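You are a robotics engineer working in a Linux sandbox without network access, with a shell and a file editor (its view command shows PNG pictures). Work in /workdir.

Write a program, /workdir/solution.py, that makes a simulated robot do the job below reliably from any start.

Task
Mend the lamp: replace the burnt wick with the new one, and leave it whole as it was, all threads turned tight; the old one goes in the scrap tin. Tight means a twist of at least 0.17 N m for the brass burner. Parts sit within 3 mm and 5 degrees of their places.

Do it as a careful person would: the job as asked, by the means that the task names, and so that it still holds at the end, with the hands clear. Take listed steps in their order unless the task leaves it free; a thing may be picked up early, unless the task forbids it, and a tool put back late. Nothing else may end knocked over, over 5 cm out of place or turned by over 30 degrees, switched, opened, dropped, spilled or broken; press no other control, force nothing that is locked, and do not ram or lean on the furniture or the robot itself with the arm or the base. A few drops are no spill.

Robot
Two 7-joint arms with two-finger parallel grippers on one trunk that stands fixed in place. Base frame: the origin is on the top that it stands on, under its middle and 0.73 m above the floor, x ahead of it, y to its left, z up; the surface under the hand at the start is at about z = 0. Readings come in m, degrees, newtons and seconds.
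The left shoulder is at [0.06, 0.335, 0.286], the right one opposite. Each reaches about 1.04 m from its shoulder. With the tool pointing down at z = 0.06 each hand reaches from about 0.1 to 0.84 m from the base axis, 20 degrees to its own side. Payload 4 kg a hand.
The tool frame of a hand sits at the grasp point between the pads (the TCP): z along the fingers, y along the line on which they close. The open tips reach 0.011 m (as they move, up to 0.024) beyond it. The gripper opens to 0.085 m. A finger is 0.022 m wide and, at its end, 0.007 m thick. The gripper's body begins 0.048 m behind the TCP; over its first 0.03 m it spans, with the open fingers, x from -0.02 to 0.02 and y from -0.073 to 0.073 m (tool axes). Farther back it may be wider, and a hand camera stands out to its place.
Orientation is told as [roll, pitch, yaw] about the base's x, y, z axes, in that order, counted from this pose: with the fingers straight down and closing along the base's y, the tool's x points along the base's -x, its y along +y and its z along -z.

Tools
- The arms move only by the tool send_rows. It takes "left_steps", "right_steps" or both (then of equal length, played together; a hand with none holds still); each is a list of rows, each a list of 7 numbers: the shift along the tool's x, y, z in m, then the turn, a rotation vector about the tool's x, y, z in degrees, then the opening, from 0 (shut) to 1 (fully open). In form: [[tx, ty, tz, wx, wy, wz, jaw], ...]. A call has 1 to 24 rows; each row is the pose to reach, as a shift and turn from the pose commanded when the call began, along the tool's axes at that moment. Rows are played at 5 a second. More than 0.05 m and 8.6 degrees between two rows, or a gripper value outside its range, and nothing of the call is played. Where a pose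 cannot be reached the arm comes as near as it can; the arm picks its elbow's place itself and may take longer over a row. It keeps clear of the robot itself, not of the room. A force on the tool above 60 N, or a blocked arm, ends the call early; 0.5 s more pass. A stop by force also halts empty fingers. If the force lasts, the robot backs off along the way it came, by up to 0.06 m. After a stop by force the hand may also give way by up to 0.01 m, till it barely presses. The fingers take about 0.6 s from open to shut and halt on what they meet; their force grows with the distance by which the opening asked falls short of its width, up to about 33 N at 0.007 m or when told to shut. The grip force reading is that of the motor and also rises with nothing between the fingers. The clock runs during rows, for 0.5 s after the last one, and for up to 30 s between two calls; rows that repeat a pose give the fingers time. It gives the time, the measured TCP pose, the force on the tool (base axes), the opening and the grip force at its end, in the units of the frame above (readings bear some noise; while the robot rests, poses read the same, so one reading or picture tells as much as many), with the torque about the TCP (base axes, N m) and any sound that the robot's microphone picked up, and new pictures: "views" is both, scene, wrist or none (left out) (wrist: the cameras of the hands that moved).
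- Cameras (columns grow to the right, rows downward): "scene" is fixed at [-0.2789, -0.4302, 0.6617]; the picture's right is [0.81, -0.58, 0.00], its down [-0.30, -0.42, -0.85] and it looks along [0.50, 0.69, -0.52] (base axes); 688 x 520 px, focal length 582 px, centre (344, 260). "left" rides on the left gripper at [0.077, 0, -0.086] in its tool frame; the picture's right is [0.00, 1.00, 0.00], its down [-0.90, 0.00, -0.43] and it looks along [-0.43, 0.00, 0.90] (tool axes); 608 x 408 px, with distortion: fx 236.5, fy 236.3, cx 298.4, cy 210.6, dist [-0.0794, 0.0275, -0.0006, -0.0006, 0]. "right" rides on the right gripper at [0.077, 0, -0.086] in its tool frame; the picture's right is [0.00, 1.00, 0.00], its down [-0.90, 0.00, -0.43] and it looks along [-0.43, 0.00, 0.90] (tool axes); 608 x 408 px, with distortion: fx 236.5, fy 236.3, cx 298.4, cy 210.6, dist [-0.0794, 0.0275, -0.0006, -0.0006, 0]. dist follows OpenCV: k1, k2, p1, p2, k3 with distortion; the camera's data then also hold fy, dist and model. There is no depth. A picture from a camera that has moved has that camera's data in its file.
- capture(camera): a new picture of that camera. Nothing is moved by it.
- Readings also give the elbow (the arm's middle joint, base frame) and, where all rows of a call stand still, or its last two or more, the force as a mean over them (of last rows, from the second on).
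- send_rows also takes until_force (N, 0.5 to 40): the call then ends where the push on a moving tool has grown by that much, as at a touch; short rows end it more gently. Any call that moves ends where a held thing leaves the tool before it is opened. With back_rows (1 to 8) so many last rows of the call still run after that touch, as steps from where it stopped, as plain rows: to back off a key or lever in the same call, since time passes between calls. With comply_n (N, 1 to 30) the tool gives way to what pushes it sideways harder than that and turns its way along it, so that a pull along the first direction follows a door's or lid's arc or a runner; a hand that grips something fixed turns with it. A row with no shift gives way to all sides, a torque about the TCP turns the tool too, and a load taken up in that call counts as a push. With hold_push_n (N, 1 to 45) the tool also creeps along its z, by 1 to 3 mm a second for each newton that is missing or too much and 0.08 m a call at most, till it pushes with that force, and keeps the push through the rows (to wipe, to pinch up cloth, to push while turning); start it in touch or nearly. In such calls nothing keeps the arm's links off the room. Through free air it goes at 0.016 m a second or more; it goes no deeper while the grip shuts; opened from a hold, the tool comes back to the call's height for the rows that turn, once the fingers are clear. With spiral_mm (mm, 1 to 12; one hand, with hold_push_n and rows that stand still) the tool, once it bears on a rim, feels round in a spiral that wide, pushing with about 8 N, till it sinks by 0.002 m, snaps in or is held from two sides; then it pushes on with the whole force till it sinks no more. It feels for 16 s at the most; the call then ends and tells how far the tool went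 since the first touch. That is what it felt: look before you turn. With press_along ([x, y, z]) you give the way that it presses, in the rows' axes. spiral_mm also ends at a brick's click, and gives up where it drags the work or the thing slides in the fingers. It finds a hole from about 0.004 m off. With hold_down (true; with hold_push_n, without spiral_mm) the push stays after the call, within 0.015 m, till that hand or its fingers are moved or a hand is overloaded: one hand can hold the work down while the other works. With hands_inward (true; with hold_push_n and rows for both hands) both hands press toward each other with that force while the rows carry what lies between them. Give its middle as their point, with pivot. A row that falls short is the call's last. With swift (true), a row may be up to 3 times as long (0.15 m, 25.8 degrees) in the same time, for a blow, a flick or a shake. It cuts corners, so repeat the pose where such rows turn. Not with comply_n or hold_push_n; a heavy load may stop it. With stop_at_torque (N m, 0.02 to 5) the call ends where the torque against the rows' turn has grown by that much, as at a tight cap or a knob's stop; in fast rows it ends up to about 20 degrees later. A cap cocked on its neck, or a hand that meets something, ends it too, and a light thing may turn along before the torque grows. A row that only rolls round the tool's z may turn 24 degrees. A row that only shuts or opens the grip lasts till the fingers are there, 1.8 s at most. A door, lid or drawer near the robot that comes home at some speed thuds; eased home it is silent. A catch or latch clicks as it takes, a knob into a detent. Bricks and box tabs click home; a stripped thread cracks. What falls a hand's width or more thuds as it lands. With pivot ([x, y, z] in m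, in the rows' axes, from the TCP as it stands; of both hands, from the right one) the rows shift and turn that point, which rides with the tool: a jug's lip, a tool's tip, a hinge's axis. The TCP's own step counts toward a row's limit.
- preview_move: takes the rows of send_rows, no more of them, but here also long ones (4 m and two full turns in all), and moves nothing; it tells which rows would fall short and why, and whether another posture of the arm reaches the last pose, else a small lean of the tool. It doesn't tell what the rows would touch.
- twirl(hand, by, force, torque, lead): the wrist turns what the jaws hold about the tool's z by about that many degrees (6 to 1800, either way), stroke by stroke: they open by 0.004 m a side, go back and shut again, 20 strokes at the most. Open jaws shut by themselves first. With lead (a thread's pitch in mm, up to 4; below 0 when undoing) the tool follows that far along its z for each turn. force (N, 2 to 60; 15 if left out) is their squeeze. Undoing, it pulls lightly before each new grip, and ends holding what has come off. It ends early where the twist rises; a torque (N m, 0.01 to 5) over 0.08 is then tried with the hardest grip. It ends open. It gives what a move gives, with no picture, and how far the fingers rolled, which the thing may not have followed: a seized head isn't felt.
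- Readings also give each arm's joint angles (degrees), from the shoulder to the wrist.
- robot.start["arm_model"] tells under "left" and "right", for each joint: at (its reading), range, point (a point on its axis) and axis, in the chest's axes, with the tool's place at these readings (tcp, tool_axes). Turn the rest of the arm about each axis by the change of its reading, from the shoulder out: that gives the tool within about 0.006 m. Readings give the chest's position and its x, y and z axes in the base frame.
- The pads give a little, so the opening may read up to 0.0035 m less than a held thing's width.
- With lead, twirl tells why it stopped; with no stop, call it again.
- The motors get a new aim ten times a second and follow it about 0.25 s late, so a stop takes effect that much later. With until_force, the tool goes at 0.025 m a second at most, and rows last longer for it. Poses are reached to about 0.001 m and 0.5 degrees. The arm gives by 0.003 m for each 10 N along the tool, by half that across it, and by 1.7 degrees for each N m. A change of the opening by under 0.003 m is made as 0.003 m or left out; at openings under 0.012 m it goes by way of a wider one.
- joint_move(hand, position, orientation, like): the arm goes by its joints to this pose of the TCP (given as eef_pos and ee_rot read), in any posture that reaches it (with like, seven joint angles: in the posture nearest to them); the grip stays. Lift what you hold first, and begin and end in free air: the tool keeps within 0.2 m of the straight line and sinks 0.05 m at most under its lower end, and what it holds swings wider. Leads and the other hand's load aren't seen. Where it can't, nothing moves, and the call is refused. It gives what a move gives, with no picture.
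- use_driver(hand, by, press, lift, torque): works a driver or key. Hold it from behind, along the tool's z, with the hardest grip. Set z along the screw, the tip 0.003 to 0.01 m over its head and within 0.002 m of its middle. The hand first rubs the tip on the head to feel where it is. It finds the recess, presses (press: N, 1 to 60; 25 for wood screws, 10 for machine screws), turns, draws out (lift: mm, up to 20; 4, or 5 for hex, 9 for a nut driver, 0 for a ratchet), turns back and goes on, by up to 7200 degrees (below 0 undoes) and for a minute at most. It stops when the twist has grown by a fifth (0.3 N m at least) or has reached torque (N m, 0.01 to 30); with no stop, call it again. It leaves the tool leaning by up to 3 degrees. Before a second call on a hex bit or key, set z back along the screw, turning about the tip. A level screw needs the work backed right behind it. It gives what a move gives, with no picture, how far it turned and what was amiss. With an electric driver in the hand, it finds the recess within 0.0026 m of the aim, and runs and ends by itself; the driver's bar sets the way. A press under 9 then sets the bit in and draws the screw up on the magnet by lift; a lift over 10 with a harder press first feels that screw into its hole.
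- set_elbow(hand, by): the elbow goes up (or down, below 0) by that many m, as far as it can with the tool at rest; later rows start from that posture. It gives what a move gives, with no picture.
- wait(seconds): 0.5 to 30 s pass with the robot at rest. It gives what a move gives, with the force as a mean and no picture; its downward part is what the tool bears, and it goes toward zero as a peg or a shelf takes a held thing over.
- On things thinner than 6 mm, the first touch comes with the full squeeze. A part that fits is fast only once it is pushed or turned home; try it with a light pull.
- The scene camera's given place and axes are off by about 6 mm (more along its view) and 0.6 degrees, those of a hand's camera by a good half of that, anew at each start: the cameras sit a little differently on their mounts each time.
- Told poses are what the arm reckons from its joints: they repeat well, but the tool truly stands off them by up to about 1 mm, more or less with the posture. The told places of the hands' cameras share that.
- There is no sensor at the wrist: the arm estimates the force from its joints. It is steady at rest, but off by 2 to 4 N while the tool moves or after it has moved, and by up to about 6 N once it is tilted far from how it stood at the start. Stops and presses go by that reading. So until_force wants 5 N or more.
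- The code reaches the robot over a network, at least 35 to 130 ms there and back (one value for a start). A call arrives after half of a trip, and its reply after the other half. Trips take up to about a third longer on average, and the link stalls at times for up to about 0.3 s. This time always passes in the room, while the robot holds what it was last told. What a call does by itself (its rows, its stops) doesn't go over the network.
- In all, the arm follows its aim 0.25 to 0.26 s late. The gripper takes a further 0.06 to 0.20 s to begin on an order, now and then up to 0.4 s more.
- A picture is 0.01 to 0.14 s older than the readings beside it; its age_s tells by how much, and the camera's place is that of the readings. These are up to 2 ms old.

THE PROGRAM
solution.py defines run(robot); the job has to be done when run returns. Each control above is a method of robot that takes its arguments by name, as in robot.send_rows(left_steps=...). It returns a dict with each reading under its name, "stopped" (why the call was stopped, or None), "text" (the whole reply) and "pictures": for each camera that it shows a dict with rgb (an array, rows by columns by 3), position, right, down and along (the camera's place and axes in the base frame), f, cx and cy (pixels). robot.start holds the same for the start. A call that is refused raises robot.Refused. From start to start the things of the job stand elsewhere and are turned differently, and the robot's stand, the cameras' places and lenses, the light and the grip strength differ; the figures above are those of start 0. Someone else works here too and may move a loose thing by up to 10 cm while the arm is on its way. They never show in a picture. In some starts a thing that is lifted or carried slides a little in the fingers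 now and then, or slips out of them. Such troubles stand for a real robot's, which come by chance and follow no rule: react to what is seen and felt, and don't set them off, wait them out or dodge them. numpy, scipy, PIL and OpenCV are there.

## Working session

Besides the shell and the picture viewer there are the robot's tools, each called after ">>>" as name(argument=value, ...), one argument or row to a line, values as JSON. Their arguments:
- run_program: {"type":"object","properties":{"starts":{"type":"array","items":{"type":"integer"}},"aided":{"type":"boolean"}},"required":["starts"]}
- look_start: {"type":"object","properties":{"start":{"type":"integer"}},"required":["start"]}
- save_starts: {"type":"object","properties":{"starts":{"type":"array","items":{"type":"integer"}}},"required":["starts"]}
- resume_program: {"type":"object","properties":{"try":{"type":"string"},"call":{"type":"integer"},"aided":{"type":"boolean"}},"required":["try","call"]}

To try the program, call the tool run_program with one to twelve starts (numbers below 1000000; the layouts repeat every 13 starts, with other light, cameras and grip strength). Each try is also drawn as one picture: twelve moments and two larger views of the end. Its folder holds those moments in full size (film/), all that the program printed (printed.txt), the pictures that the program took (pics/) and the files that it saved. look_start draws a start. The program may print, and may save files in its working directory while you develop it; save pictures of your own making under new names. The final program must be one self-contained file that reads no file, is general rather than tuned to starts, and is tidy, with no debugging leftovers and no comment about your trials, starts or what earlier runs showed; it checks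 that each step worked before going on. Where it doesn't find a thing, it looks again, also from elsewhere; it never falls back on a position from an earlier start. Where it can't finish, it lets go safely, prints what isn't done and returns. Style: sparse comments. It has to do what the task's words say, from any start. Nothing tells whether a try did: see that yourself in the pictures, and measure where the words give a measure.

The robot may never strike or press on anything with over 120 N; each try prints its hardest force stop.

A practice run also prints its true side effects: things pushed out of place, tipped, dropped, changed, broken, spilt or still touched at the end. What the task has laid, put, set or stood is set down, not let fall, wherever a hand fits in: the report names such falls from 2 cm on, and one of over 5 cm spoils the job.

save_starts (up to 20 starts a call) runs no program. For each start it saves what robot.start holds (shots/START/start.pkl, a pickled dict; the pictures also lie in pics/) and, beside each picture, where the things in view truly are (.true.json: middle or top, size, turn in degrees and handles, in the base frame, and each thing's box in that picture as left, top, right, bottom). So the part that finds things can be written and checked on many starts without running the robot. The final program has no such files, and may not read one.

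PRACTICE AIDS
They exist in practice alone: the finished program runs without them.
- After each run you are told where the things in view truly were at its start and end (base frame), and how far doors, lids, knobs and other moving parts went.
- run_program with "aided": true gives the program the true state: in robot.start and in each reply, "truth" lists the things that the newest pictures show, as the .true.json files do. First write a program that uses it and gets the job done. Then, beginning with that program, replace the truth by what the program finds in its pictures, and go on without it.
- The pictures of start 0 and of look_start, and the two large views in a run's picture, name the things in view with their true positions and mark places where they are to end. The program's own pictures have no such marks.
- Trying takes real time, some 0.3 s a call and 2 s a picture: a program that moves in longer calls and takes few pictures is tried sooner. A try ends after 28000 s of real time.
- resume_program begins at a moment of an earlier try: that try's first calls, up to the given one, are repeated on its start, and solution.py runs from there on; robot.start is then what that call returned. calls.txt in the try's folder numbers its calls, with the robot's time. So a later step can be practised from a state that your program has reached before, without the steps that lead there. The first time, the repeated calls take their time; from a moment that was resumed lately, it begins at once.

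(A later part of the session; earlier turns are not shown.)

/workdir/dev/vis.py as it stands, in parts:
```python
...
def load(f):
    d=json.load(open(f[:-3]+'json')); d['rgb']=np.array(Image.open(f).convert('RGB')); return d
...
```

```bash
cd /workdir && cat runs/016_start9/trace.txt | cut -c1-230
```

```text
  [1] 1s send_ l n1  [0.3219, 0.1852, 0.4301] [0.0, 0.0, 0.0] F [1.0, 0.2, 0.9] M [0.0, 0.12, 0.09] gap 0.0853  
  [2] 2s send_ r n1  [0.3143, -0.1714, 0.4654] [0.1, -0.1, 0.0] F [-0.2, -0.7, -0.3] M [-0.07, -0.03, -0.03] gap 0.0853  
  [3] 10s joint l   [0.3197, 0.3652, 0.6139] [-0.1, 24.9, -172.0] F [0.8, 0.1, -0.1] M [-0.13, -0.06, -0.13] gap 0.0853  
  [4] 18s joint r   [0.3203, -0.3648, 0.6143] [0.0, 24.7, 171.9] F [-1.2, -1.5, -1.6] M [0.1, -0.12, -0.05] gap 0.0853  
> survey t=18
  [5] 25s joint l   [0.2202, 0.1599, 0.42] [-0.1, 0.0, -0.1] F [0.5, 1.9, -1.0] M [-0.26, 0.07, -0.04] gap 0.0853  
  [6] 26s send_ l n1  [0.2201, 0.16, 0.4202] [-0.1, 0.0, -0.1] F [0.4, 1.9, -1.1] M [-0.26, 0.05, -0.04] gap 0.0853  
  [7] capture left
  [8] 31s joint l   [0.1905, 0.14, 0.4197] [-0.1, 0.0, 89.8] F [0.8, 2.2, -0.4] M [-0.29, 0.21, 0.02] gap 0.0853  
  [9] 32s send_ l n1  [0.1904, 0.14, 0.4197] [-0.2, 0.0, 89.8] F [0.8, 2.2, -0.3] M [-0.28, 0.22, 0.02] gap 0.0853  
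  [10] capture left
  [11] 36s joint l   [0.2803, 0.0996, 0.4203] [0.2, 0.1, 150.1] F [1.5, 1.3, 1.2] M [-0.25, 0.19, -0.11] gap 0.0853  
  [12] 36s send_ l n1  [0.2802, 0.0997, 0.4203] [0.2, 0.1, 150.0] F [1.5, 1.3, 1.1] M [-0.24, 0.19, -0.11] gap 0.0853  
  [13] capture left
  [14] 40s joint l   [0.3196, 0.3655, 0.6138] [0.2, 24.9, -172.1] F [2.5, 0.6, 0.7] M [-0.14, 0.28, -0.13] gap 0.0853  
  [15] 47s joint r   [0.22, -0.1602, 0.4204] [0.0, 0.0, 0.1] F [0.0, -0.3, -0.9] M [-0.04, 0.0, 0.03] gap 0.0853  
  [16] 48s send_ r n1  [0.2201, -0.1602, 0.4204] [0.0, 0.0, 0.1] F [0.0, -0.2, -0.8] M [-0.06, 0.0, 0.02] gap 0.0853  
  [17] capture right
  [18] 53s joint r   [0.1898, -0.1399, 0.42] [0.2, -0.1, -89.8] F [0.8, -0.6, 0.2] M [0.06, 0.05, -0.01] gap 0.0853  
  [19] 54s send_ r n1  [0.1898, -0.1399, 0.4201] [0.2, -0.1, -89.8] F [0.9, -0.7, 0.4] M [0.06, 0.06, -0.03] gap 0.0853  
  [20] capture right
  [21] 57s joint r   [0.2795, -0.0999, 0.4192] [0.0, -0.2, -150.2] F [-0.6, -1.0, -0.7] M [0.11, -0.1, 0.05] gap 0.0853  
  [22] 58s send_ r n1  [0.2794, -0.1001, 0.4195] [0.0, -0.2, -150.2] F [-0.7, -0.9, -0.7] M [0.08, -0.12, 0.04] gap 0.0853  
  [23] capture right
    find 8 lamp@[0.15, 0.08, 0.0] ax[0.0, 0.0, 1.0] score 1.03  
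    find 8 tin@[0.18, -0.18, 0.0] ax[0.0, 0.0, 1.0] score 1.04  
    find 8 new wick@[0.0453, -0.1644, 0.0] ax[0.0, 0.0, 1.0] score 0.88  
    find 8 new wick@[0.0559, -0.1592, 0.0133] ax[-0.866, -0.5, 0.0] score 0.57  lying
> pick chimney t=58
> grasp chimney t=58
> ways_to_hold chimney chimney@[0.15, 0.08, 0.128] ax[0.0, 0.0, 1.0] t=58
    ways [(0.24, 'r'), (0.24, 'r'), (0.25, 'r'), (0.26, 'r'), (0.26, 'r')] cpu 3.5
  [24] 76s joint r   [0.15, 0.0802, 0.3597] [-0.2, -0.1, -104.9] F [-0.5, -0.8, 0.3] M [0.02, -0.19, 0.15] gap 0.0853  
  [25] preview right ok
  [26] 78s send_ r n1  [0.1497, 0.0806, 0.36] [-0.2, -0.1, -104.8] F [-1.0, -0.7, 0.4] M [0.01, -0.22, 0.11] gap 0.0651  
  [27] capture right
  [28] 79s send_ r n2  [0.1504, 0.0791, 0.3179] [0.2, 0.1, -105.3] F [-0.2, -0.7, 0.3] M [0.1, -0.05, 0.13] gap 0.0651  
> calibrate lamp t=79
  [29] capture right
    fit ['029_right'] lamp@[0.1518, 0.0738, -0.0002] ax[0.005, 0.009, 1.0] moved [2.2, -5.4, -0.2] sup 0.70 
  [30] preview right ok
  [31] 82s send_ r n9  [0.1506, 0.0791, 0.3181] [0.0, 0.1, -170.5] F [-0.9, -0.5, -0.8] M [-0.1, -0.12, 0.19] gap 0.0651  
  [32] capture right
  [33] 84s send_ r n9  [0.1504, 0.0798, 0.3182] [0.2, 0.2, -104.9] F [-0.5, -0.8, -0.2] M [0.1, -0.09, 0.0] gap 0.0651  
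  [34] preview right ok
  [35] 87s send_ r n9  [0.15, 0.0786, 0.3175] [0.4, -0.3, -40.2] F [-0.4, -1.4, -0.4] M [0.18, 0.1, 0.03] gap 0.0651  
  [36] capture right
  [37] 89s send_ r n9  [0.1508, 0.0792, 0.3183] [0.1, -0.1, -105.5] F [-0.3, 0.3, -0.8] M [-0.11, -0.04, 0.08] gap 0.0651  
    fit ['029_right', '032_right', '036_right'] lamp@[0.1531, 0.0782, -0.0001] ax[0.002, 0.0, 1.0] moved [0.7, 2.9, -0.1] sup 0.90 mount [-0.6, -0.8, -5.6, 6.0, 2.6, 1.5]
  [38] capture right
    fit ['038_right'] lamp@[0.1532, 0.0783, -0.0001] ax[0.002, 0.001, 1.0] moved [-0.1, 0.1, -0.1] sup 0.87 
  [39] 90s send_ r n1  [0.1536, 0.078, 0.317] [0.1, -0.2, -105.3] F [-0.2, 0.2, -1.0] M [-0.16, 0.01, 0.01] gap 0.0651  
  [40] 93s send_ r n12 {'until_force': 7} [0.1537, 0.0789, 0.2606] [-0.2, 0.1, -104.8] F [0.1, -0.8, 0.2] M [0.05, 0.08, 0.01] gap 0.0651  
  [41] 94s send_ r n1 {'until_force': 7} [0.1539, 0.0785, 0.2577] [-0.2, 0.1, -104.8] F [0.1, -1.6, 0.2] M [0.2, 0.03, 0.04] gap 0.0651  
  [42] 95s send_ r n1 {'until_force': 7} [0.1536, 0.0785, 0.2548] [0.4, 0.0, -104.9] F [-0.4, -1.6, 0.2] M [0.2, -0.02, 0.0] gap 0.0651  
  [43] capture right
    fit ['043_right'] lamp@[0.1533, 0.0783, -0.0] ax[0.002, 0.0, 1.0] moved [-0.0, -0.0, -0.0] sup 0.85 
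  [44] 96s send_ r n1  [0.1532, 0.0785, 0.2548] [0.5, 0.0, -105.0] F [0.0, -1.6, 0.3] M [0.24, -0.05, 0.03] gap 0.0353  
  [45] 98s send_ r n8 {'until_force': 6} [0.1531, 0.078, 0.2752] [0.4, 0.0, -105.0] F [-0.4, -0.8, -1.2] M [0.06, 0.0, -0.11] gap 0.0353  
> place t=98
  [46] preview right ok
  [47] 100s send_ r n2  [0.153, 0.0782, 0.3142] [0.4, 0.0, -105.0] F [0.9, -0.1, -1.4] M [-0.09, 0.22, -0.14] gap 0.0353  
  [48] capture right
    fit ['048_right'] chimney@[0.154, 0.0782, 0.1873] ax[-0.007, 0.002, 1.0] moved [0.3, 0.4, -0.0] sup 0.55 
    fit ['048_right'] chimney@[0.1516, 0.0694, 0.1825] ax[0.001, 0.028, 1.0] moved [-1.5, -6.4, -4.8] sup 0.39 
  [49] 101s send_ r n4  [0.1668, 0.0191, 0.3134] [0.4, 0.1, -105.0] F [0.3, -1.2, -0.9] M [0.05, 0.16, 0.02] gap 0.0353  
  [50] 103s send_ r n5  [0.1782, -0.0404, 0.2502] [0.0, -0.2, -105.0] F [0.1, 0.6, -0.1] M [-0.25, 0.02, -0.02] gap 0.0353  
  [51] 104s send_ r n5  [0.2406, -0.0357, 0.1873] [0.1, 0.0, -105.1] F [-1.1, -1.4, -0.8] M [0.17, -0.15, -0.08] gap 0.0353  
  [52] 106s send_ r n3  [0.2999, -0.0292, 0.1865] [0.1, 0.0, -105.0] F [-1.0, -1.0, -1.1] M [0.04, -0.08, 0.08] gap 0.0353  
> set_down chimney t=106
  [53] capture right
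    fit ['053_right'] chimney@[0.3001, -0.0292, 0.0596] ax[-0.001, -0.0, 1.0] moved [0.1, 0.1, 0.0] sup 0.53 
    fit ['053_right'] chimney@[0.3002, -0.0287, 0.0601] ax[-0.001, -0.0, 1.0] moved [0.2, 0.6, 0.5] sup 0.50 
  [54] 107s send_ r n1  [0.2998, -0.0293, 0.1862] [0.2, 0.0, -105.0] F [-0.7, -1.2, -0.9] M [0.07, -0.04, 0.09] gap 0.0353  
  [55] 109s send_ r n10 {'until_force': 6} [0.2996, -0.0296, 0.139] [0.2, 0.0, -105.0] F [-1.2, -1.1, -0.4] M [0.16, -0.1, 0.14] gap 0.0353  
  [56] 110s send_ r n1 {'until_force': 6} [0.2999, -0.0293, 0.1352] [0.2, 0.0, -105.0] F [-1.2, -0.8, 0.3] M [0.07, -0.13, 0.15] gap 0.0353  
  [57] 111s send_ r n1 {'until_force': 6} [0.3001, -0.0288, 0.133] [0.2, 0.1, -105.0] F [0.0, -0.7, 0.3] M [0.02, 0.08, 0.1] gap 0.0353  
  [58] 112s send_ r n1 {'until_force': 6} [0.3001, -0.0289, 0.133] [0.2, 0.0, -105.0] F [-0.1, -0.8, 0.2] M [0.03, 0.05, 0.11] gap 0.0353  
  [59] 112s send_ r n1 {'until_force': 6} [0.2994, -0.0295, 0.1326] [0.2, 0.0, -105.0] F [-0.3, -0.5, -0.3] M [-0.02, 0.02, 0.07] gap 0.0353  
  [60] 114s send_ r n8 {'until_force': 6} [0.2994, -0.029, 0.1271] [0.2, 0.0, -105.0] F [-0.4, -0.8, 1.2] M [0.0, 0.06, 0.01] gap 0.0353 STOP stopped in row 5 (right hand): the force on the tool changed by as much as was asked; th
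  [61] 115s send_ r n1  [0.2994, -0.029, 0.127] [0.2, 0.0, -105.0] F [-0.1, -0.5, 1.0] M [0.03, 0.06, 0.01] gap 0.0471  
  [62] 116s send_ r n4  [0.2996, -0.0292, 0.1902] [0.2, 0.0, -105.0] F [0.1, -1.2, -0.7] M [0.13, 0.04, -0.01] gap 0.0471  
  [63] capture right
    fit ['063_right'] chimney@[0.3001, -0.0291, -0.0] ax[0.0, 0.0, 1.0] moved [0.5, 0.2, -0.0] sup 0.66 
> pick burner t=116
> grasp burner t=116
> ways_to_hold burner burner@[0.1535, 0.0784, 0.112] ax[0.002, 0.0, 1.0] t=116
    ways [(0.0, 'r'), (0.01, 'r'), (0.01, 'r'), (0.02, 'r'), (0.03, 'r')] cpu 0.2
  [64] 118s send_ r n5  [0.3004, -0.03, 0.3598] [0.0, 0.1, -105.0] F [0.9, -0.8, -1.0] M [0.07, 0.09, 0.03] gap 0.0471  
  [65] 120s joint r   [0.1533, 0.0783, 0.3601] [0.0, -0.1, -105.0] F [0.9, -0.6, 0.6] M [0.13, 0.11, -0.15] gap 0.0471  
  [66] preview right ok
  [67] 122s send_ r n1  [0.1534, 0.0784, 0.3601] [0.0, -0.1, -105.0] F [0.9, -0.6, 0.5] M [0.13, 0.12, -0.15] gap 0.0812  
  [68] capture right
  [69] 124s send_ r n4  [0.1536, 0.0788, 0.2005] [0.0, -0.1, -105.0] F [0.0, -1.0, -0.4] M [0.0, -0.04, 0.0] gap 0.0812  
> calibrate lamp t=124
  [70] capture right
    fit ['070_right'] lamp@[0.1534, 0.0781, -0.0001] ax[0.002, 0.002, 1.0] moved [-0.1, -0.2, -0.1] sup 0.83 
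  [71] preview right ok
  [72] 126s send_ r n9  [0.1536, 0.0785, 0.2005] [-0.3, -0.2, -170.2] F [0.3, -0.8, 0.0] M [0.1, 0.11, -0.04] gap 0.0812  
  [73] capture right
  [74] 129s send_ r n9  [0.1538, 0.0789, 0.2004] [0.2, -0.1, -104.7] F [0.1, -0.8, 0.0] M [-0.02, -0.19, 0.03] gap 0.0812  
  [75] preview right ok
  [76] 131s send_ r n9  [0.1537, 0.079, 0.201] [-0.4, -0.1, -39.8] F [-0.7, -0.3, -0.1] M [-0.04, -0.04, 0.02] gap 0.0812  
  [77] capture right
  [78] 134s send_ r n9  [0.1532, 0.0793, 0.2] [0.1, 0.0, -105.2] F [0.1, -0.4, -0.9] M [0.01, 0.0, 0.01] gap 0.0812  
    fit ['070_right', '073_right', '077_right'] lamp@[0.1534, 0.0783, -0.0001] ax[0.002, 0.002, 1.0] moved [-0.1, 0.1, -0.1] sup 0.81 mount [-0.6, -0.8, -5.8, 5.9, 2.7, 1.5]
  [79] capture right
    fit ['079_right'] lamp@[0.1531, 0.0785, -0.0001] ax[0.002, 0.001, 1.0] moved [-0.5, 0.0, -0.1] sup 0.82 
  [80] 135s send_ r n1  [0.1535, 0.0784, 0.2] [0.0, 0.0, -105.2] F [0.1, -0.4, -0.6] M [0.0, 0.02, 0.06] gap 0.0812  
  [81] 138s send_ r n12 {'until_force': 7} [0.1535, 0.0783, 0.1445] [0.0, 0.0, -105.2] F [-0.8, -0.3, 0.7] M [0.0, -0.19, 0.05] gap 0.0812  
  [82] 138s send_ r n1 {'until_force': 7} [0.1537, 0.0784, 0.1393] [0.0, -0.1, -104.7] F [-0.6, -0.7, 0.5] M [0.08, -0.1, 0.17] gap 0.0812  
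  [83] 139s send_ r n1 {'until_force': 7} [0.1531, 0.0789, 0.1383] [-0.4, 0.0, -105.2] F [-1.1, -0.9, -0.1] M [0.07, -0.14, 0.21] gap 0.0812  
  [84] 140s send_ r n1 {'until_force': 7} [0.1532, 0.0788, 0.1383] [-0.4, 0.0, -104.7] F [-1.5, -0.9, -0.1] M [0.04, -0.23, 0.2] gap 0.0812  
  [85] 141s send_ r n1 {'until_force': 7} [0.1543, 0.0782, 0.1371] [0.2, -0.1, -105.1] F [-0.7, -0.6, 0.3] M [-0.02, -0.07, 0.14] gap 0.0812  
  [86] capture right
    fit ['086_right'] lamp@[0.1536, 0.0788, -0.0003] ax[0.002, 0.002, 1.0] moved [0.3, 0.4, -0.3] sup 0.72 
  [87] 142s send_ r n1  [0.1532, 0.0789, 0.1379] [0.1, 0.0, -105.0] F [-2.6, 0.9, -0.1] M [-0.12, -0.07, 0.06] gap 0.0505  
> unscrew t=142
  [88] 209s twirl r  {'by': -1800, 'force': 20, 'lead': -1.5} [0.1537, 0.0794, 0.1454] [0.5, 0.0, 115.1] F [0.3, -1.3, -1.2] M [0.0, -0.01, -0.14] gap 0.0505 STOP it has come off its thread and is still held fingers rolled: -761.0
  [89] 209s send_ r n1  [0.1537, 0.0793, 0.1453] [0.5, 0.0, 115.1] F [0.2, -1.2, -1.1] M [-0.03, -0.01, -0.15] gap 0.0505  
  [90] 212s send_ r n8 {'until_force': 6} [0.154, 0.0796, 0.166] [0.5, 0.0, 115.1] F [-0.3, -0.2, -2.4] M [-0.01, -0.05, -0.03] gap 0.0505  
> place t=212
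  [91] preview right ok
  [92] 213s send_ r n3  [0.1538, 0.0792, 0.2126] [0.5, 0.0, 115.0] F [-0.3, -0.3, -2.7] M [0.0, 0.01, 0.01] gap 0.0505  
  [93] capture right
    fit ['093_right'] burner@[0.154, 0.0795, 0.1866] ax[0.009, 0.004, 1.0] moved [0.4, 0.4, 0.0] sup 0.71 
    fit ['093_right'] burner@[0.1545, 0.0784, 0.1875] ax[0.007, 0.008, 1.0] moved [0.9, -0.6, 0.9] sup 0.67 
  [94] 215s send_ r n4  [0.1745, 0.0023, 0.2136] [0.2, -0.2, 102.3] F [0.0, -0.3, -1.0] M [-0.08, 0.0, -0.04] gap 0.0505  
  [95] 216s send_ r n6  [0.1971, -0.0898, 0.1499] [0.7, 0.4, 72.8] F [-0.8, -0.6, -0.7] M [0.01, 0.01, 0.01] gap 0.0505  
  [96] 218s send_ r n6  [0.2858, -0.1212, 0.0865] [-0.1, -0.2, 42.8] F [-0.9, -0.4, -0.6] M [-0.14, -0.23, 0.06] gap 0.0505  
  [97] 220s send_ r n4  [0.3598, -0.1505, 0.0856] [-0.1, 0.1, 30.0] F [-1.1, -0.2, -0.4] M [-0.07, -0.05, 0.03] gap 0.0505  
> set_down burner t=220
  [98] capture right
    fit ['098_right'] burner@[0.3602, -0.1507, 0.0596] ax[0.001, 0.002, 1.0] moved [0.4, -0.2, 0.0] sup 0.72 
    fit ['098_right'] burner@[0.3576, -0.1521, 0.0615] ax[0.019, 0.012, 1.0] moved [-1.8, -1.3, 1.9] sup 0.73 
  [99] 220s send_ r n1  [0.3593, -0.1504, 0.0857] [-0.2, 0.0, 30.1] F [-1.0, -0.3, -0.4] M [-0.08, -0.04, 0.04] gap 0.0505  
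  [100] 223s send_ r n10 {'until_force': 6} [0.36, -0.1499, 0.0377] [-0.1, 0.1, 30.2] F [-0.3, -0.3, -1.5] M [0.05, -0.04, 0.04] gap 0.0505  
  [101] 224s send_ r n1 {'until_force': 6} [0.3593, -0.1504, 0.0338] [-0.2, 0.1, 30.2] F [0.3, -1.2, -1.0] M [0.11, 0.08, 0.05] gap 0.0505  
  [102] 225s send_ r n1 {'until_force': 6} [0.3604, -0.1504, 0.0325] [-0.2, 0.0, 30.2] F [0.6, -1.3, -1.1] M [0.14, 0.07, 0.02] gap 0.0505  
  [103] 225s send_ r n1 {'until_force': 6} [0.3592, -0.1511, 0.0321] [-0.2, 0.0, 29.7] F [0.6, -1.0, -1.3] M [0.19, 0.05, 0.03] gap 0.0505  
  [104] 226s send_ r n1 {'until_force': 6} [0.3605, -0.1502, 0.0316] [-0.2, 0.0, 30.1] F [-0.7, -1.0, -0.8] M [0.14, -0.19, 0.03] gap 0.0505  
  [105] 228s send_ r n8 {'until_force': 6} [0.3602, -0.1496, 0.0259] [-0.1, 0.0, 30.2] F [-0.5, 0.0, 0.7] M [-0.04, -0.11, 0.06] gap 0.0505 STOP stopped in row 4 (right hand): the force on the tool changed by as much as was asked;
  [106] 229s send_ r n1  [0.3602, -0.1496, 0.0259] [-0.1, 0.0, 30.2] F [-0.5, -0.1, 0.3] M [-0.06, -0.1, 0.07] gap 0.0623  
  [107] 230s send_ r n4  [0.3602, -0.1503, 0.0886] [-0.2, -0.2, 30.2] F [-0.5, -1.9, -1.9] M [0.22, -0.12, 0.02] gap 0.0623  
  [108] capture right
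    fit ['108_right'] burner@[0.3607, -0.1506, 0.0001] ax[-0.0, 0.0, 1.0] moved [0.5, -1.0, 0.1] sup 0.71 
> pick old wick tin t=230
> grasp old wick tin t=230
> ways_to_hold old wick old wick@[0.1538, 0.0791, 0.1197] ax[0.002, 0.002, 1.0] tin t=230
    ways [(0.37, 'l'), (0.38, 'l'), (0.39, 'l'), (0.39, 'l'), (0.4, 'l')] cpu 1.9
  [109] 234s send_ r n7  [0.36, -0.1492, 0.3601] [-0.1, -0.2, 30.2] F [0.0, -0.6, -1.6] M [-0.03, 0.03, -0.1] gap 0.0623  
  [110] 244s joint r   [0.2998, -0.1119, 0.4196] [0.0, -0.3, 180.0] F [0.2, -0.1, -0.9] M [-0.04, -0.04, -0.01] gap 0.0623  
  [111] 247s joint r   [0.3198, -0.3656, 0.6139] [-0.1, 25.0, 172.2] F [0.3, -1.3, -1.6] M [0.11, -0.06, 0.05] gap 0.0623  
  [112] 251s joint l   [0.1539, 0.0796, 0.36] [0.2, 0.0, 105.1] F [-0.2, 1.1, 0.8] M [-0.03, -0.05, 0.03] gap 0.0853  
  [113] preview left ok
  [114] 252s send_ l n1  [0.1538, 0.0796, 0.3598] [0.2, 0.0, 105.1] F [0.0, 1.2, 0.7] M [-0.03, -0.03, 0.02] gap 0.0524  
  [115] capture left
  [116] 254s send_ l n4  [0.154, 0.0785, 0.2066] [0.2, -0.1, 105.1] F [-0.1, 1.8, 1.1] M [-0.35, 0.0, -0.06] gap 0.0524  
> calibrate lamp t=254
  [117] capture left
    fit ['117_left'] lamp@[0.1563, 0.0782, 0.0002] ax[-0.002, 0.003, 1.0] moved [2.2, -0.7, 0.2] sup 0.76 
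  [118] preview left ok
  [119] 257s send_ l n9  [0.1547, 0.0792, 0.2055] [0.0, 0.1, 39.9] F [0.7, 0.1, 1.3] M [-0.14, 0.13, 0.05] gap 0.0524  
  [120] capture left
  [121] 260s send_ l n9  [0.1543, 0.0781, 0.207] [0.3, 0.0, 105.2] F [0.0, 3.2, -0.7] M [-0.51, -0.07, -0.14] gap 0.0524  
  [122] preview left ok
  [123] 262s send_ l n9  [0.1534, 0.0786, 0.2066] [-0.1, -0.1, 170.2] F [0.2, 1.3, -0.1] M [-0.21, -0.05, -0.04] gap 0.0524  
  [124] capture left
  [125] 264s send_ l n9  [0.1539, 0.079, 0.2066] [0.2, -0.3, 105.1] F [1.9, -0.5, -0.6] M [0.01, 0.13, -0.04] gap 0.0524  
    fit ['117_left', '120_left', '124_left'] lamp@[0.1521, 0.0793, 0.0] ax[0.002, -0.0, 1.0] moved [-3.7, 0.5, 0.0] sup 0.78 mount [2.7, 1.1, 2.7, -1.0, 3.4, 0.7]
  [126] capture left
    fit ['126_left'] lamp@[0.1521, 0.079, -0.0] ax[0.001, -0.0, 1.0] moved [-0.2, -0.3, -0.0] sup 0.77 
  [127] 266s send_ l n1  [0.153, 0.0784, 0.2064] [0.1, 0.2, 105.0] F [1.1, 0.5, -0.5] M [-0.14, -0.02, -0.11] gap 0.0524  
  [128] 268s send_ l n9 {'until_force': 7} [0.1521, 0.0788, 0.1616] [0.1, 0.2, 105.0] F [0.7, 0.6, 1.0] M [-0.01, 0.06, -0.01] gap 0.0524  
  [129] 269s send_ l n1 {'until_force': 7} [0.1521, 0.0786, 0.158] [0.1, 0.2, 105.0] F [-0.3, 0.8, 0.9] M [-0.07, -0.07, 0.01] gap 0.0524  
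  [130] 269s send_ l n1 {'until_force': 7} [0.1521, 0.0791, 0.1559] [0.1, 0.2, 105.0] F [0.1, 0.5, 0.6] M [-0.03, 0.01, -0.05] gap 0.0524  
  [131] capture left
    fit ['131_left'] lamp@[0.1523, 0.0792, 0.0003] ax[-0.0, 0.002, 1.0] moved [-0.0, 0.3, 0.3] sup 0.69 
  [132] 271s send_ l n1  [0.1525, 0.0801, 0.156] [0.1, 0.2, 104.6] F [-0.6, 2.7, 0.5] M [-0.29, 0.03, -0.07] gap 0.0229  
  [133] 273s send_ l n8 {'until_force': 6} [0.1524, 0.08, 0.176] [0.0, 0.1, 104.6] F [1.7, 2.1, -1.9] M [-0.08, -0.2, -0.12] gap 0.0229  
> place tin t=273
  [134] preview left ok
  [135] 275s send_ l n3  [0.152, 0.0793, 0.2229] [0.1, 0.2, 104.6] F [2.0, 1.2, -0.2] M [-0.2, 0.25, 0.0] gap 0.0229  
  [136] capture left
    fit ['136_left'] old wick@[0.1523, 0.0785, 0.1869] ax[-0.001, 0.001, 1.0] moved [0.1, -0.7, -0.1] sup 0.39 
    fit ['136_left'] old wick@[0.1521, 0.0792, 0.1863] ax[0.001, -0.007, 1.0] moved [-0.1, -0.2, -0.6] sup 0.40 
  [137] 276s send_ l n4  [0.1598, 0.0146, 0.2229] [0.1, 0.1, 104.5] F [-0.6, 3.0, -0.8] M [-0.42, -0.13, 0.03] gap 0.0229  
  [138] 278s send_ l n5  [0.1668, -0.0492, 0.1589] [0.1, -0.1, 105.1] F [1.5, 2.4, -1.7] M [-0.41, 0.12, 0.01] gap 0.0229  
  [139] 279s send_ l n5  [0.1724, -0.115, 0.0959] [0.1, 0.0, 104.6] F [0.8, 1.9, 0.6] M [-0.27, 0.08, 0.08] gap 0.0229  
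  [140] 281s send_ l n4  [0.1797, -0.1801, 0.0969] [0.1, 0.0, 104.6] F [0.0, 3.4, 1.5] M [-0.49, 0.08, 0.06] gap 0.0229  
> set_down old wick tin t=281
  [141] capture left
    fit ['141_left'] old wick@[0.1799, -0.1806, 0.0609] ax[-0.0, -0.002, 1.0] moved [0.0, -0.4, -0.0] sup 0.39 
    fit ['141_left'] old wick@[0.18, -0.181, 0.0616] ax[0.001, -0.007, 1.0] moved [0.1, -1.0, 0.6] sup 0.41 
    find 1 tin@[0.18, -0.18, 0.0] ax[0.0, 0.0, 1.0] score 0.61 near 
!! Trouble the tin is not to be seen
> recover t=281
  [142] 282s send_ l n1  [0.1798, -0.1799, 0.097] [0.2, 0.0, 104.6] F [0.0, 3.0, 1.4] M [-0.43, 0.11, 0.09] gap 0.0229  
> place t=282
> finish t=282
> place t=282
  [143] 287s send_ l n20 {'until_force': 6} [0.1797, -0.1804, 0.0469] [0.1, 0.0, 104.6] F [0.7, -0.6, 0.0] M [0.01, 0.0, 0.02] gap 0.0229  
  [144] 288s send_ l n20 {'until_force': 6} [0.1796, -0.1808, 0.0401] [0.1, 0.0, 104.6] F [0.0, 1.0, 1.0] M [-0.1, -0.01, 0.0] gap 0.0229 STOP stopped in row 5 (left hand): the force on the tool changed by as much as was asked; th
> recover t=288
  [145] 289s send_ l n1  [0.1796, -0.1807, 0.0399] [0.2, 0.0, 104.6] F [0.0, 0.7, 0.3] M [-0.11, -0.02, -0.01] gap 0.0397  
  [146] 292s send_ l n9  [0.1797, -0.179, 0.3596] [0.2, 0.3, 104.6] F [2.6, 1.1, 0.8] M [-0.17, 0.31, -0.06] gap 0.0397  
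  [147] 295s joint l   [0.2996, 0.112, 0.4193] [0.3, 0.0, -179.9] F [2.0, 0.0, 1.0] M [-0.13, 0.1, -0.09] gap 0.0397  
  [148] 298s joint l   [0.3195, 0.3648, 0.6132] [0.2, 25.2, -172.1] F [0.8, 0.0, 0.0] M [-0.19, -0.07, -0.07] gap 0.0397  
```

View /workdir/runs/016_start9/film.png

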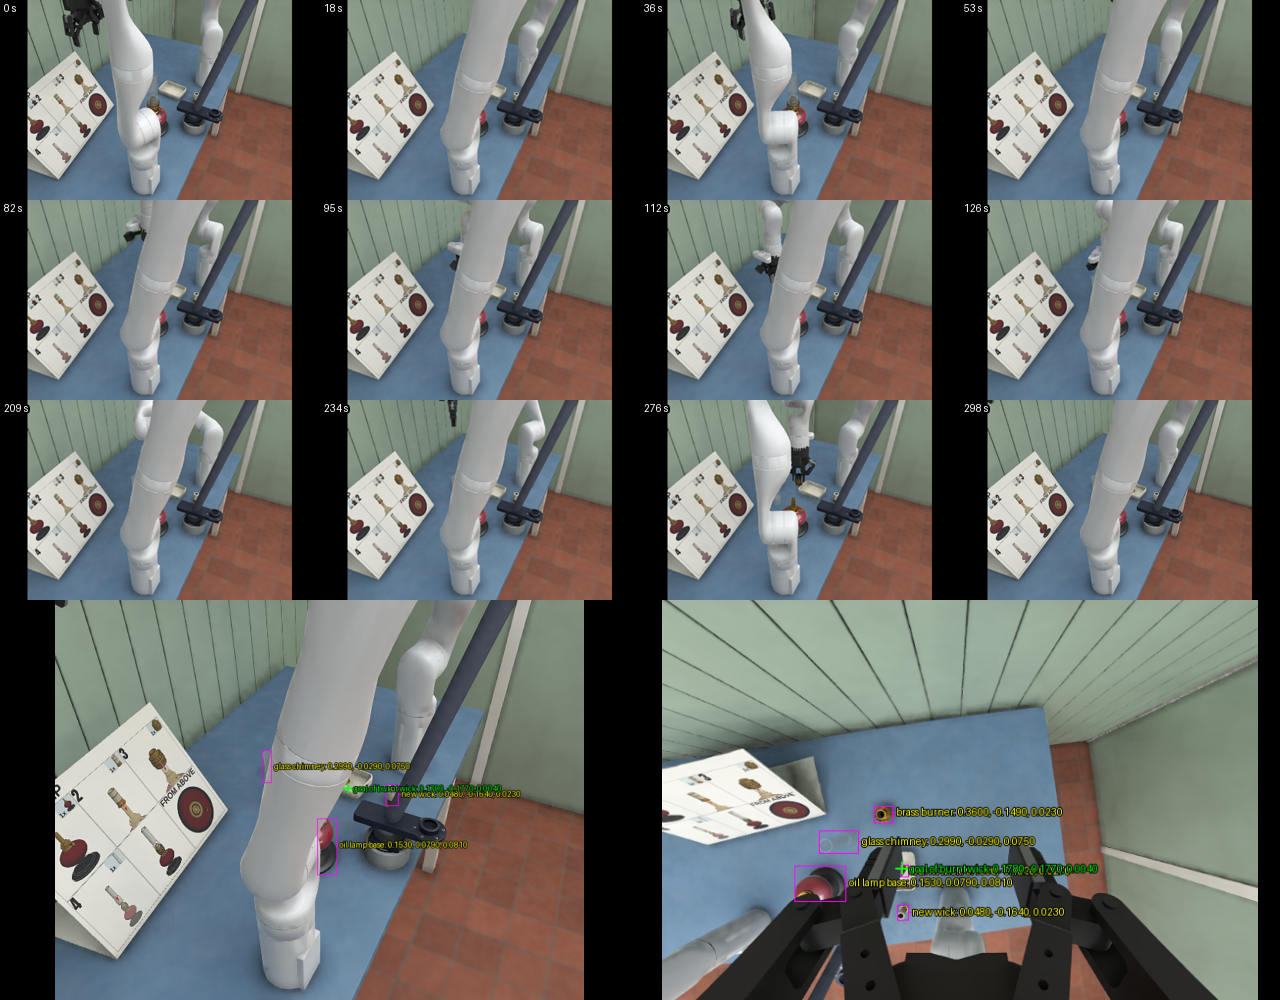

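```bash
cd /workdir && for s in 2 5 12; do echo == $s; grep -n -B3 -A2 "twirl" runs/016_start$s/trace.txt | cut -c1-260 | grep -v "^--" | head -14; done; python3 - <<'EOF'
import pickle
for s in (2,5,12):
    L=pickle.load(open(f'/workdir/runs/016_start{s}/log.pkl','rb'))
    for n,name,k,r in L['replies']:
        if name=='twirl': print(s,n,r['text'][:900].replace('\n',' | ')); break
    prev=None
    for n,t in L['truth']:
        for o in (t if isinstance(t,list) else t.values()):
            if 'lamp base' in str(o.get('name','')):
                cur=(o.get('middle'),o.get('turn_deg',o.get('turn')))
                if cur!=prev: print('   ',n,cur)
                prev=cur
print(L['truth'][0])
EOF
```

```text
== 2
118-    fit ['088_right'] lamp@[0.1295, 0.1396, -0.0002] ax[0.001, 0.002, 1.0] moved [-0.1, -0.2, -0.2] sup 0.66 
119-  [89] 146s send_ r n1  [0.13, 0.1402, 0.1373] [0.1, 0.0, -105.0] F [2.6, 2.8, 2.0] M [-0.15, 0.32, 0.13] gap 0.0503  
120-> unscrew t=146
121:  [90] 214s twirl r  {'by': -1800, 'force': 20, 'lead': -1.5} [0.1295, 0.1397, 0.1411] [-0.1, -0.1, 105.4] F [0.9, 0.5, 0.7] M [0.0, 0.31, -0.14] gap 0.0745  fingers rolled: -751.0
122:  [91] 263s twirl r  {'by': -1800, 'force': 20, 'lead': -1.5} [0.1295, 0.1376, 0.1417] [0.0, 0.2, -33.6] F [1.4, 0.2, 0.7] M [0.06, 0.39, -0.06] gap 0.0748 STOP it turns too hard, or the strokes slip, at about 0.40 N m fingers rolled: -192.0
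123:  [92] 312s twirl r  {'by': -1800, 'force': 20, 'lead': -1.5} [0.1315, 0.1386, 0.1424] [-0.1, 0.0, -37.6] F [0.0, -0.7, -0.2] M [0.11, 0.14, -0.08] gap 0.0736 STOP it turns too hard, or the strokes slip, at about 0.42 N m fingers rolled: -155.0
124-!! Trouble the burner does not unscrew: it turns too hard, or the strokes slip, at about 0.42 N m
125-> recover t=312
148-    fit ['108_right'] lamp@[0.1341, 0.1377, 0.0] ax[-0.0, 0.001, 1.0] moved [0.2, 0.0, 0.0] sup 0.72 
149-  [109] 331s send_ r n1  [0.1343, 0.1374, 0.1415] [-0.2, -0.5, -105.0] F [1.7, -1.5, 0.5] M [0.01, 0.31, 0.02] gap 0.0503  
150-> unscrew t=331
151:  [110] 348s twirl r  {'by': -1800, 'force': 20, 'lead': -1.5} [0.1332, 0.1358, 0.1471] [0.3, -0.1, 105.3] F [-0.3, 0.2, -1.5] M [-0.01, 0.28, 0.0] gap 0.0491 STOP it has come off its thread and is still held fingers rolled: -211.0
152-  [111] 349s send_ r n1  [0.1332, 0.1362, 0.1476] [0.3, -0.1, 105.3] F [-0.3, 0.4, -1.4] M [-0.01, 0.26, 0.0] gap 0.0491  
153-  [112] 351s send_ r n8 {'until_force': 6} [0.1329, 0.1369, 0.1672] [0.3, -0.1, 105.3] F [1.0, 1.0, -1.2] M [-0.18, 0.35, 0.06] gap 0.0491  
== 5
118-    fit ['088_right'] lamp@[0.1754, 0.1637, -0.0003] ax[0.002, 0.001, 1.0] moved [0.0, -0.2, -0.3] sup 0.66 
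119-  [89] 147s send_ r n1  [0.1756, 0.1631, 0.1382] [-0.2, 0.0, -104.7] F [0.1, 0.7, -0.7] M [-0.18, 0.13, -0.01] gap 0.0502  
120-> unscrew t=147
121:  [90] 216s twirl r  {'by': -1800, 'force': 20, 'lead': -1.5} [0.176, 0.1647, 0.1427] [-0.8, 0.3, 95.5] F [0.0, 1.3, -1.5] M [-0.23, -0.02, 0.17] gap 0.0741  fingers rolled: -741.0
122:  [91] 243s twirl r  {'by': -1800, 'force': 20, 'lead': -1.5} [0.1757, 0.1672, 0.1459] [-0.9, 0.3, 95.1] F [0.6, 1.6, -3.1] M [-0.27, 0.02, -0.15] gap 0.0502 STOP it has come off its thread and is still held fingers rolled: -181.0
123-  [92] 244s send_ r n1  [0.1757, 0.1672, 0.1457] [-0.9, 0.3, 95.1] F [0.6, 1.7, -3.1] M [-0.28, 0.04, -0.13] gap 0.0502  
124-  [93] 246s send_ r n8 {'until_force': 6} [0.1758, 0.167, 0.1669] [-0.9, 0.3, 95.1] F [0.8, 1.1, -2.7] M [-0.2, 0.11, -0.13] gap 0.0502  
== 12
117-    fit ['087_right'] lamp@[0.1398, 0.0328, -0.0003] ax[0.002, 0.002, 1.0] moved [-0.1, -0.3, -0.3] sup 0.64 
118-  [88] 142s send_ r n1  [0.1405, 0.0325, 0.1378] [-0.2, -0.2, -134.9] F [2.6, -1.9, 0.4] M [-0.12, 0.08, -0.08] gap 0.0504  
119-> unscrew t=142
120:  [89] 212s twirl r  {'by': -1800, 'force': 20, 'lead': -1.5} [0.1413, 0.033, 0.1403] [0.5, -0.1, 125.4] F [-0.3, 0.4, 0.0] M [-0.14, -0.16, 0.0] gap 0.0756  fingers rolled: -801.0
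121:  [90] 297s twirl r  {'by': -1800, 'force': 20, 'lead': -1.5} [0.1442, 0.0336, 0.1424] [-0.3, -0.6, -50.8] F [-0.3, 2.5, -0.7] M [-0.41, -0.05, 0.05] gap 0.0744  fingers rolled: -305.0
122:  [91] 352s twirl r  {'by': -1800, 'force': 20, 'lead': -1.5} [0.148, 0.037, 0.1492] [0.1, -0.4, -55.4] F [1.5, 0.7, -1.5] M [-0.27, 0.09, -0.01] gap 0.0492 STOP it has come off its thread and is still held fingers rolled: -357.0
123-  [92] 353s send_ r n1  [0.1479, 0.037, 0.1491] [0.0, -0.4, -55.4] F [1.7, 0.7, -1.3] M [-0.26, 0.13, -0.02] gap 0.0492  
124-  [93] 355s send_ r n8 {'until_force': 6} [0.148, 0.0369, 0.1695] [0.1, -0.4, -55.4] F [0.0, 1.3, -0.6] M [-0.22, 0.03, -0.1] gap 0.0492  
2 90 clock: 214.0 | left_eef_pos: [0.3203, 0.3655, 0.6134] | left_ee_rot: [0.0, 25.0, -172.2] | left_wrist_force: [1.8, 0.8, 0.4] | left_mean force: [1.81, 0.75, 0.41] | left_moment: [0.06, 0.36, 0.12] | left_finger_gap: 0.0852 | left_grasp_force: 0.2 | left_joint angles: [-7.3, -15.1, 0.4, 65.2, 0.2, 104.9, 0.0] | left_elbow: [-0.0491, 0.3213, 0.6921] | right_eef_pos: [0.1295, 0.1397, 0.1411] | right_ee_rot: [-0.1, -0.1, 105.4] | right_wrist_force: [0.9, 0.5, 0.7] | right_mean force: [0.83, 0.5, 0.63] | right_moment: [0.0, 0.31, -0.14] | right_finger_gap: 0.0745 | right_grasp_force: 0.0 | right_joint angles: [45.8, 49.7, -64.6, 93.8, 48.0, 68.3, 163.6] | right_elbow: [0.2879, -0.1091, 0.5619] | chest position: [-0.0001, -0.0001, 0.2857] | chest axes: [[1.0, 0.0, 0.0], [0.0, 1.0, 0.0], [0.0, 0.0, 1.0]] | fingers rolled: -751.0 | strokes: 6
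    0 (None, None)
5 90 clock: 215.7 | left_eef_pos: [0.3201, 0.3651, 0.6138] | left_ee_rot: [0.1, 25.1, -172.0] | left_wrist_force: [-1.6, 2.9, 1.8] | left_mean force: [-1.68, 2.89, 1.69] | left_moment: [-0.61, 0.02, -0.24] | left_finger_gap: 0.0851 | left_grasp_force: 0.1 | left_joint angles: [-7.7, -15.1, 0.2, 65.2, 0.1, 104.8, -0.1] | left_elbow: [-0.0501, 0.3212, 0.6922] | right_eef_pos: [0.176, 0.1647, 0.1427] | right_ee_rot: [-0.8, 0.3, 95.5] | right_wrist_force: [0.0, 1.3, -1.5] | right_mean force: [0.06, 1.21, -1.72] | right_moment: [-0.23, -0.02, 0.17] | right_finger_gap: 0.0741 | right_grasp_force: 0.0 | right_joint angles: [45.8, 50.6, -59.8, 86.4, 46.1, 70.2, 162.6] | right_elbow: [0.2901, -0.105, 0.557] | chest position: [-0.0001, -0.0001, 0.2858] | chest axes: [[1.0, 0.0, 0.0], [0.0, 1.0, 0.0], [0.0, 0.0, 1.0]] | fingers rolled: -741.0 | strokes: 6
    0 (None, None)
12 89 clock: 211.7 | left_eef_pos: [0.3201, 0.3654, 0.6134] | left_ee_rot: [0.0, 24.9, -172.2] | left_wrist_force: [-2.3, 0.4, 0.1] | left_mean force: [-2.35, 0.52, 0.15] | left_moment: [0.01, -0.24, 0.0] | left_finger_gap: 0.0852 | left_grasp_force: 0.1 | left_joint angles: [-7.4, -15.0, 0.5, 65.0, 0.1, 105.1, 0.1] | left_elbow: [-0.0491, 0.3211, 0.6919] | right_eef_pos: [0.1413, 0.033, 0.1403] | right_ee_rot: [0.5, -0.1, 125.4] | right_wrist_force: [-0.3, 0.4, 0.0] | right_mean force: [-0.1, 0.39, -0.03] | right_moment: [-0.14, -0.16, 0.0] | right_finger_gap: 0.0756 | right_grasp_force: 0.1 | right_joint angles: [28.9, 55.6, -86.3, 112.8, 58.2, 74.3, 169.3] | right_elbow: [0.3659, -0.174, 0.5291] | chest position: [0.0, 0.0, 0.2857] | chest axes: [[1.0, 0.0, 0.0], [0.0, 1.0, 0.0], [0.0, 0.0, 1.0]] | fingers rolled: -801.0 | strokes: 6
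    0 (None, None)
(0, [{'name': 'oil lamp base', 'centre': [0.141, 0.033, 0.081], 'size': [0.128, 0.128, 0.162], 'yaw': -70.0, 'tilt': 0, 'foot_top_z': [0.0, 0.162]}, {'name': 'new wick', 'centre': [0.24, -0.162, 0.023], 'size': [0.027, 0.027, 0.046], 'yaw': 161.0, 'tilt': 0, 'foot_top_z': [0.0, 0.046]}, {'name': 'glass chimney', 'centre': [0.141, 0.033, 0.203], 'size': [0.043, 0.043, 0.15], 'yaw': -70.0, 'tilt': 0, 'foot_top_z': [0.128, 0.278]}, {'name': 'brass burner', 'centre': [0.141, 0.033, 0.135], 'size': [0.051, 0.051, 0.046], 'yaw': -70.0, 'tilt': 0, 'foot_top_z': [0.112, 0.158]}, {'name': 'burnt wick', 'centre': [0.141, 0.033, 0.143], 'size': [0.027, 0.027, 0.046], 'yaw': -70.0, 'tilt': 0, 'foot_top_z': [0.12, 0.166]}, {'name': 'paraffin scrap', 'top': [0.067, -0.148, 0.004], 'size': [0.114, 0.084], 'yaw': -2.0}, {'name': 'lamp leaflet', 'centre': [0.462, 0.258, 0.133], 'size': [0.42, 0.193, 0.265], 'yaw': -107.0, 'tilt': 0, 'foot_top_z': [0.0, 0.265]}])
```

```bash
cd /workdir && cat > dev/truth.py <<'EOF'
import pickle,sys
L=pickle.load(open(sys.argv[1]+'/log.pkl','rb')); prev={}
for n,t in L['truth']:
    for o in t:
        if len(sys.argv)>2 and not any(a in o['name'] for a in sys.argv[2:]): continue
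        cur=(o.get('centre',o.get('top')),o.get('yaw'),o.get('tilt'))
        if cur!=prev.get(o['name']): print(n,o['name'],cur)
        prev[o['name']]=cur
EOF
for s in 2 5 12; do echo == $s; python3 dev/truth.py runs/016_start$s "lamp base" burner | head -12; done; python3 - <<'EOF'
import pickle
for s in (2,5,9,12):
    L=pickle.load(open(f'/workdir/runs/016_start{s}/log.pkl','rb'))
    for n,name,k,r in L['replies']:
        if name=='twirl': print(s,n,r['right_joint angles'],r.get('strokes'),r.get('fingers rolled'), [k for k in r if not k.startswith(('left','right','chest'))])
EOF
grep -n "lamp is not" -B12 runs/016_start12/trace.txt | head -40 | cut -c1-200
```

```text
== 2
0 oil lamp base ([0.13, 0.139, 0.081], -127.0, 0)
0 brass burner ([0.13, 0.139, 0.135], -127.0, 0)
98 oil lamp base ([0.134, 0.137, 0.081], 96.0, 0)
98 brass burner ([0.134, 0.137, 0.138], -54.0, 0)
115 oil lamp base ([0.134, 0.137, 0.081], 176.0, 0)
115 brass burner ([0.133, 0.136, 0.21], 150.0, 0)
120 brass burner ([0.316, -0.12, 0.082], 66.0, 0)
130 brass burner ([0.315, -0.119, 0.023], 66.0, 0)
== 5
0 oil lamp base ([0.176, 0.165, 0.081], -95.0, 0)
0 brass burner ([0.176, 0.165, 0.135], -95.0, 0)
96 oil lamp base ([0.176, 0.167, 0.081], 81.0, 0)
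96 brass burner ([0.176, 0.167, 0.21], 106.0, 0)
101 brass burner ([0.315, -0.135, 0.083], 21.0, 1)
103 brass burner ([0.315, -0.135, 0.084], 21.0, 1)
113 brass burner ([0.314, -0.135, 0.023], 21.0, 0)
== 12
0 oil lamp base ([0.141, 0.033, 0.081], -70.0, 0)
0 brass burner ([0.141, 0.033, 0.135], -70.0, 0)
96 oil lamp base ([0.147, 0.04, 0.081], -103.0, 0)
96 brass burner ([0.146, 0.039, 0.208], -11.0, 1)
101 brass burner ([0.299, -0.042, 0.08], -11.0, 1)
111 brass burner ([0.299, -0.041, 0.023], -10.0, 0)
2 90 [45.8, 49.7, -64.6, 93.8, 48.0, 68.3, 163.6] 6 -751.0 ['stopped', 'text', 'clock', 'fingers rolled', 'strokes', 'truth']
2 91 [60.6, 36.4, -32.6, 94.7, 22.7, 55.6, 45.3] 5 -192.0 ['stopped', 'text', 'clock', 'fingers rolled', 'strokes', 'truth']
2 92 [60.6, 36.6, -32.5, 94.2, 22.6, 56.0, 41.6] 6 -155.0 ['stopped', 'text', 'clock', 'fingers rolled', 'strokes', 'truth']
2 110 [46.8, 45.9, -59.2, 93.8, 42.4, 65.4, 168.3] 3 -211.0 ['stopped', 'text', 'clock', 'fingers rolled', 'strokes', 'truth']
5 90 [45.8, 50.6, -59.8, 86.4, 46.1, 70.2, 162.6] 6 -741.0 ['stopped', 'text', 'clock', 'fingers rolled', 'strokes', 'truth']
5 91 [45.8, 50.9, -60.7, 85.6, 46.6, 71.2, 162.0] 3 -181.0 ['stopped', 'text', 'clock', 'fingers rolled', 'strokes', 'truth']
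9 88 [34.4, 49.3, -73.4, 103.7, 50.7, 68.5, 171.0] 6 -761.0 ['stopped', 'text', 'clock', 'fingers rolled', 'strokes', 'truth']
12 89 [28.9, 55.6, -86.3, 112.8, 58.2, 74.3, 169.3] 6 -801.0 ['stopped', 'text', 'clock', 'fingers rolled', 'strokes', 'truth']
12 90 [47.8, 27.6, -40.0, 112.7, 23.7, 48.6, 28.4] 8 -305.0 ['stopped', 'text', 'clock', 'fingers rolled', 'strokes', 'truth']
12 91 [48.8, 26.5, -37.9, 111.8, 21.6, 49.1, 26.3] 6 -357.0 ['stopped', 'text', 'clock', 'fingers rolled', 'strokes', 'truth']
154-  [112] 375s send_ r n7  [0.3013, -0.0439, 0.3591] [0.2, -0.2, -55.3] F [0.3, 0.2, -0.2] M [-0.26, 0.07, 0.06] gap 0.0624  
155-  [113] 379s joint r   [0.3206, -0.3657, 0.6139] [0.0, 25.1, 172.0] F [1.5, 2.0, 0.0] M [-0.25, 0.03, -0.03] gap 0.0624  
156-  [114] 384s joint l   [0.1402, 0.0332, 0.3598] [0.2, 0.2, 104.9] F [1.1, -0.8, 1.8] M [0.12, 0.13, 0.04] gap 0.0852  
157-  [115] preview left ok
158-  [116] 385s send_ l n1  [0.1403, 0.0333, 0.3597] [0.2, 0.2, 104.9] F [0.8, -0.9, 1.8] M [0.14, 0.09, 0.06] gap 0.0524  
159-  [117] capture left
160-  [118] 387s send_ l n4  [0.1397, 0.0333, 0.2059] [0.3, 0.1, 104.9] F [0.3, 0.4, 0.8] M [0.02, 0.0, 0.24] gap 0.0524  
161-> calibrate lamp t=387
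162-  [119] capture left
163-    fit ['119_left'] lamp@[0.1452, 0.038, -0.0] ax[-0.0, -0.0, 1.0] moved [5.1, 4.8, -0.0] sup 0.35 
164-    find 1 lamp@[0.1448, 0.0328, 0.0] ax[0.0, 0.0, 1.0] score 1.05 near 
165-    fit ['119_left'] lamp@[0.146, 0.0388, -0.0] ax[-0.001, -0.001, 1.0] moved [1.1, 6.0, -0.0] sup 0.39 
166:!! Trouble the lamp is not to be seen
--
194-    ways [(0.37, 'l'), (0.37, 'l'), (0.38, 'l'), (0.39, 'l'), (0.39, 'l')] cpu 1.8
195-  [141] 436s joint r   [0.3198, -0.3652, 0.6143] [0.0, 25.1, 172.1] F [0.4, 2.0, -0.5] M [-0.36, -0.1, -0.09] gap 0.0852  
196-  [142] 440s joint l   [0.1502, 0.0399, 0.3598] [0.1, 0.2, 120.0] F [2.8, 0.8, 0.3] M [-0.07, 0.58, 0.21] gap 0.0852  
197-  [143] preview left ok
198-  [144] 442s send_ l n1  [0.15, 0.0398, 0.3597] [0.1, 0.1, 119.9] F [2.8, 1.0, 0.3] M [-0.07, 0.57, 0.2] gap 0.0524  
199-  [145] capture left
200-  [146] 444s send_ l n4  [0.1497, 0.0408, 0.2063] [0.0, 0.0, 120.0] F [1.4, 0.2, 2.0] M [-0.03, 0.31, 0.28] gap 0.0524  
201-> calibrate lamp t=444
202-  [147] capture left
203-    fit ['147_left'] lamp@[0.1461, 0.038, -0.0001] ax[-0.0, -0.001, 1.0] moved [-3.9, -2.1, -0.1] sup 0.43 
204-    find 1 lamp@[0.145, 0.045, 0.0] ax[0.0, 0.0, 1.0] score 0.93 near 
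205-    fit ['147_left'] lamp@[0.1453, 0.0395, -0.0001] ax[-0.001, -0.002, 1.0] moved [0.2, -5.7, -0.1] sup 0.39 
206:!! Trouble the lamp is not to be seen
--
234-    ways [(0.37, 'l'), (0.37, 'l'), (0.38, 'l'), (0.39, 'l'), (0.39, 'l')] cpu 1.8
235-  [169] 494s joint r   [0.3197, -0.3652, 0.6136] [0.0, 25.0, 172.1] F [0.5, 1.3, -0.7] M [-0.17, 0.22, -0.08] gap 0.0852  
236-  [170] 498s joint l   [0.1496, 0.04, 0.3595] [0.0, -0.1, 120.1] F [1.7, -0.3, 0.0] M [0.04, 0.28, 0.24] gap 0.0852  
237-  [171] preview left ok
238-  [172] 499s send_ l n1  [0.1497, 0.04, 0.3595] [0.0, -0.1, 120.1] F [1.7, -0.3, 0.1] M [0.05, 0.29, 0.24] gap 0.0524  
239-  [173] capture left
240-  [174] 501s send_ l n4  [0.1507, 0.0401, 0.2061] [0.0, -0.2, 120.1] F [2.4, 0.5, 0.7] M [-0.06, 0.33, 0.21] gap 0.0524  
241-> calibrate lamp t=501
242-  [175] capture left
243-    fit ['175_left'] lamp@[0.1465, 0.0382, -0.0001] ax[-0.001, -0.001, 1.0] moved [-3.6, -1.9, -0.1] sup 0.40 
244-    find 1 lamp@[0.145, 0.045, 0.0] ax[0.0, 0.0, 1.0] score 0.97 near 
245-    fit ['175_left'] lamp@[0.1453, 0.0396, -0.0001] ax[-0.0, -0.001, 1.0] moved [0.3, -5.5, -0.1] sup 0.36 
```

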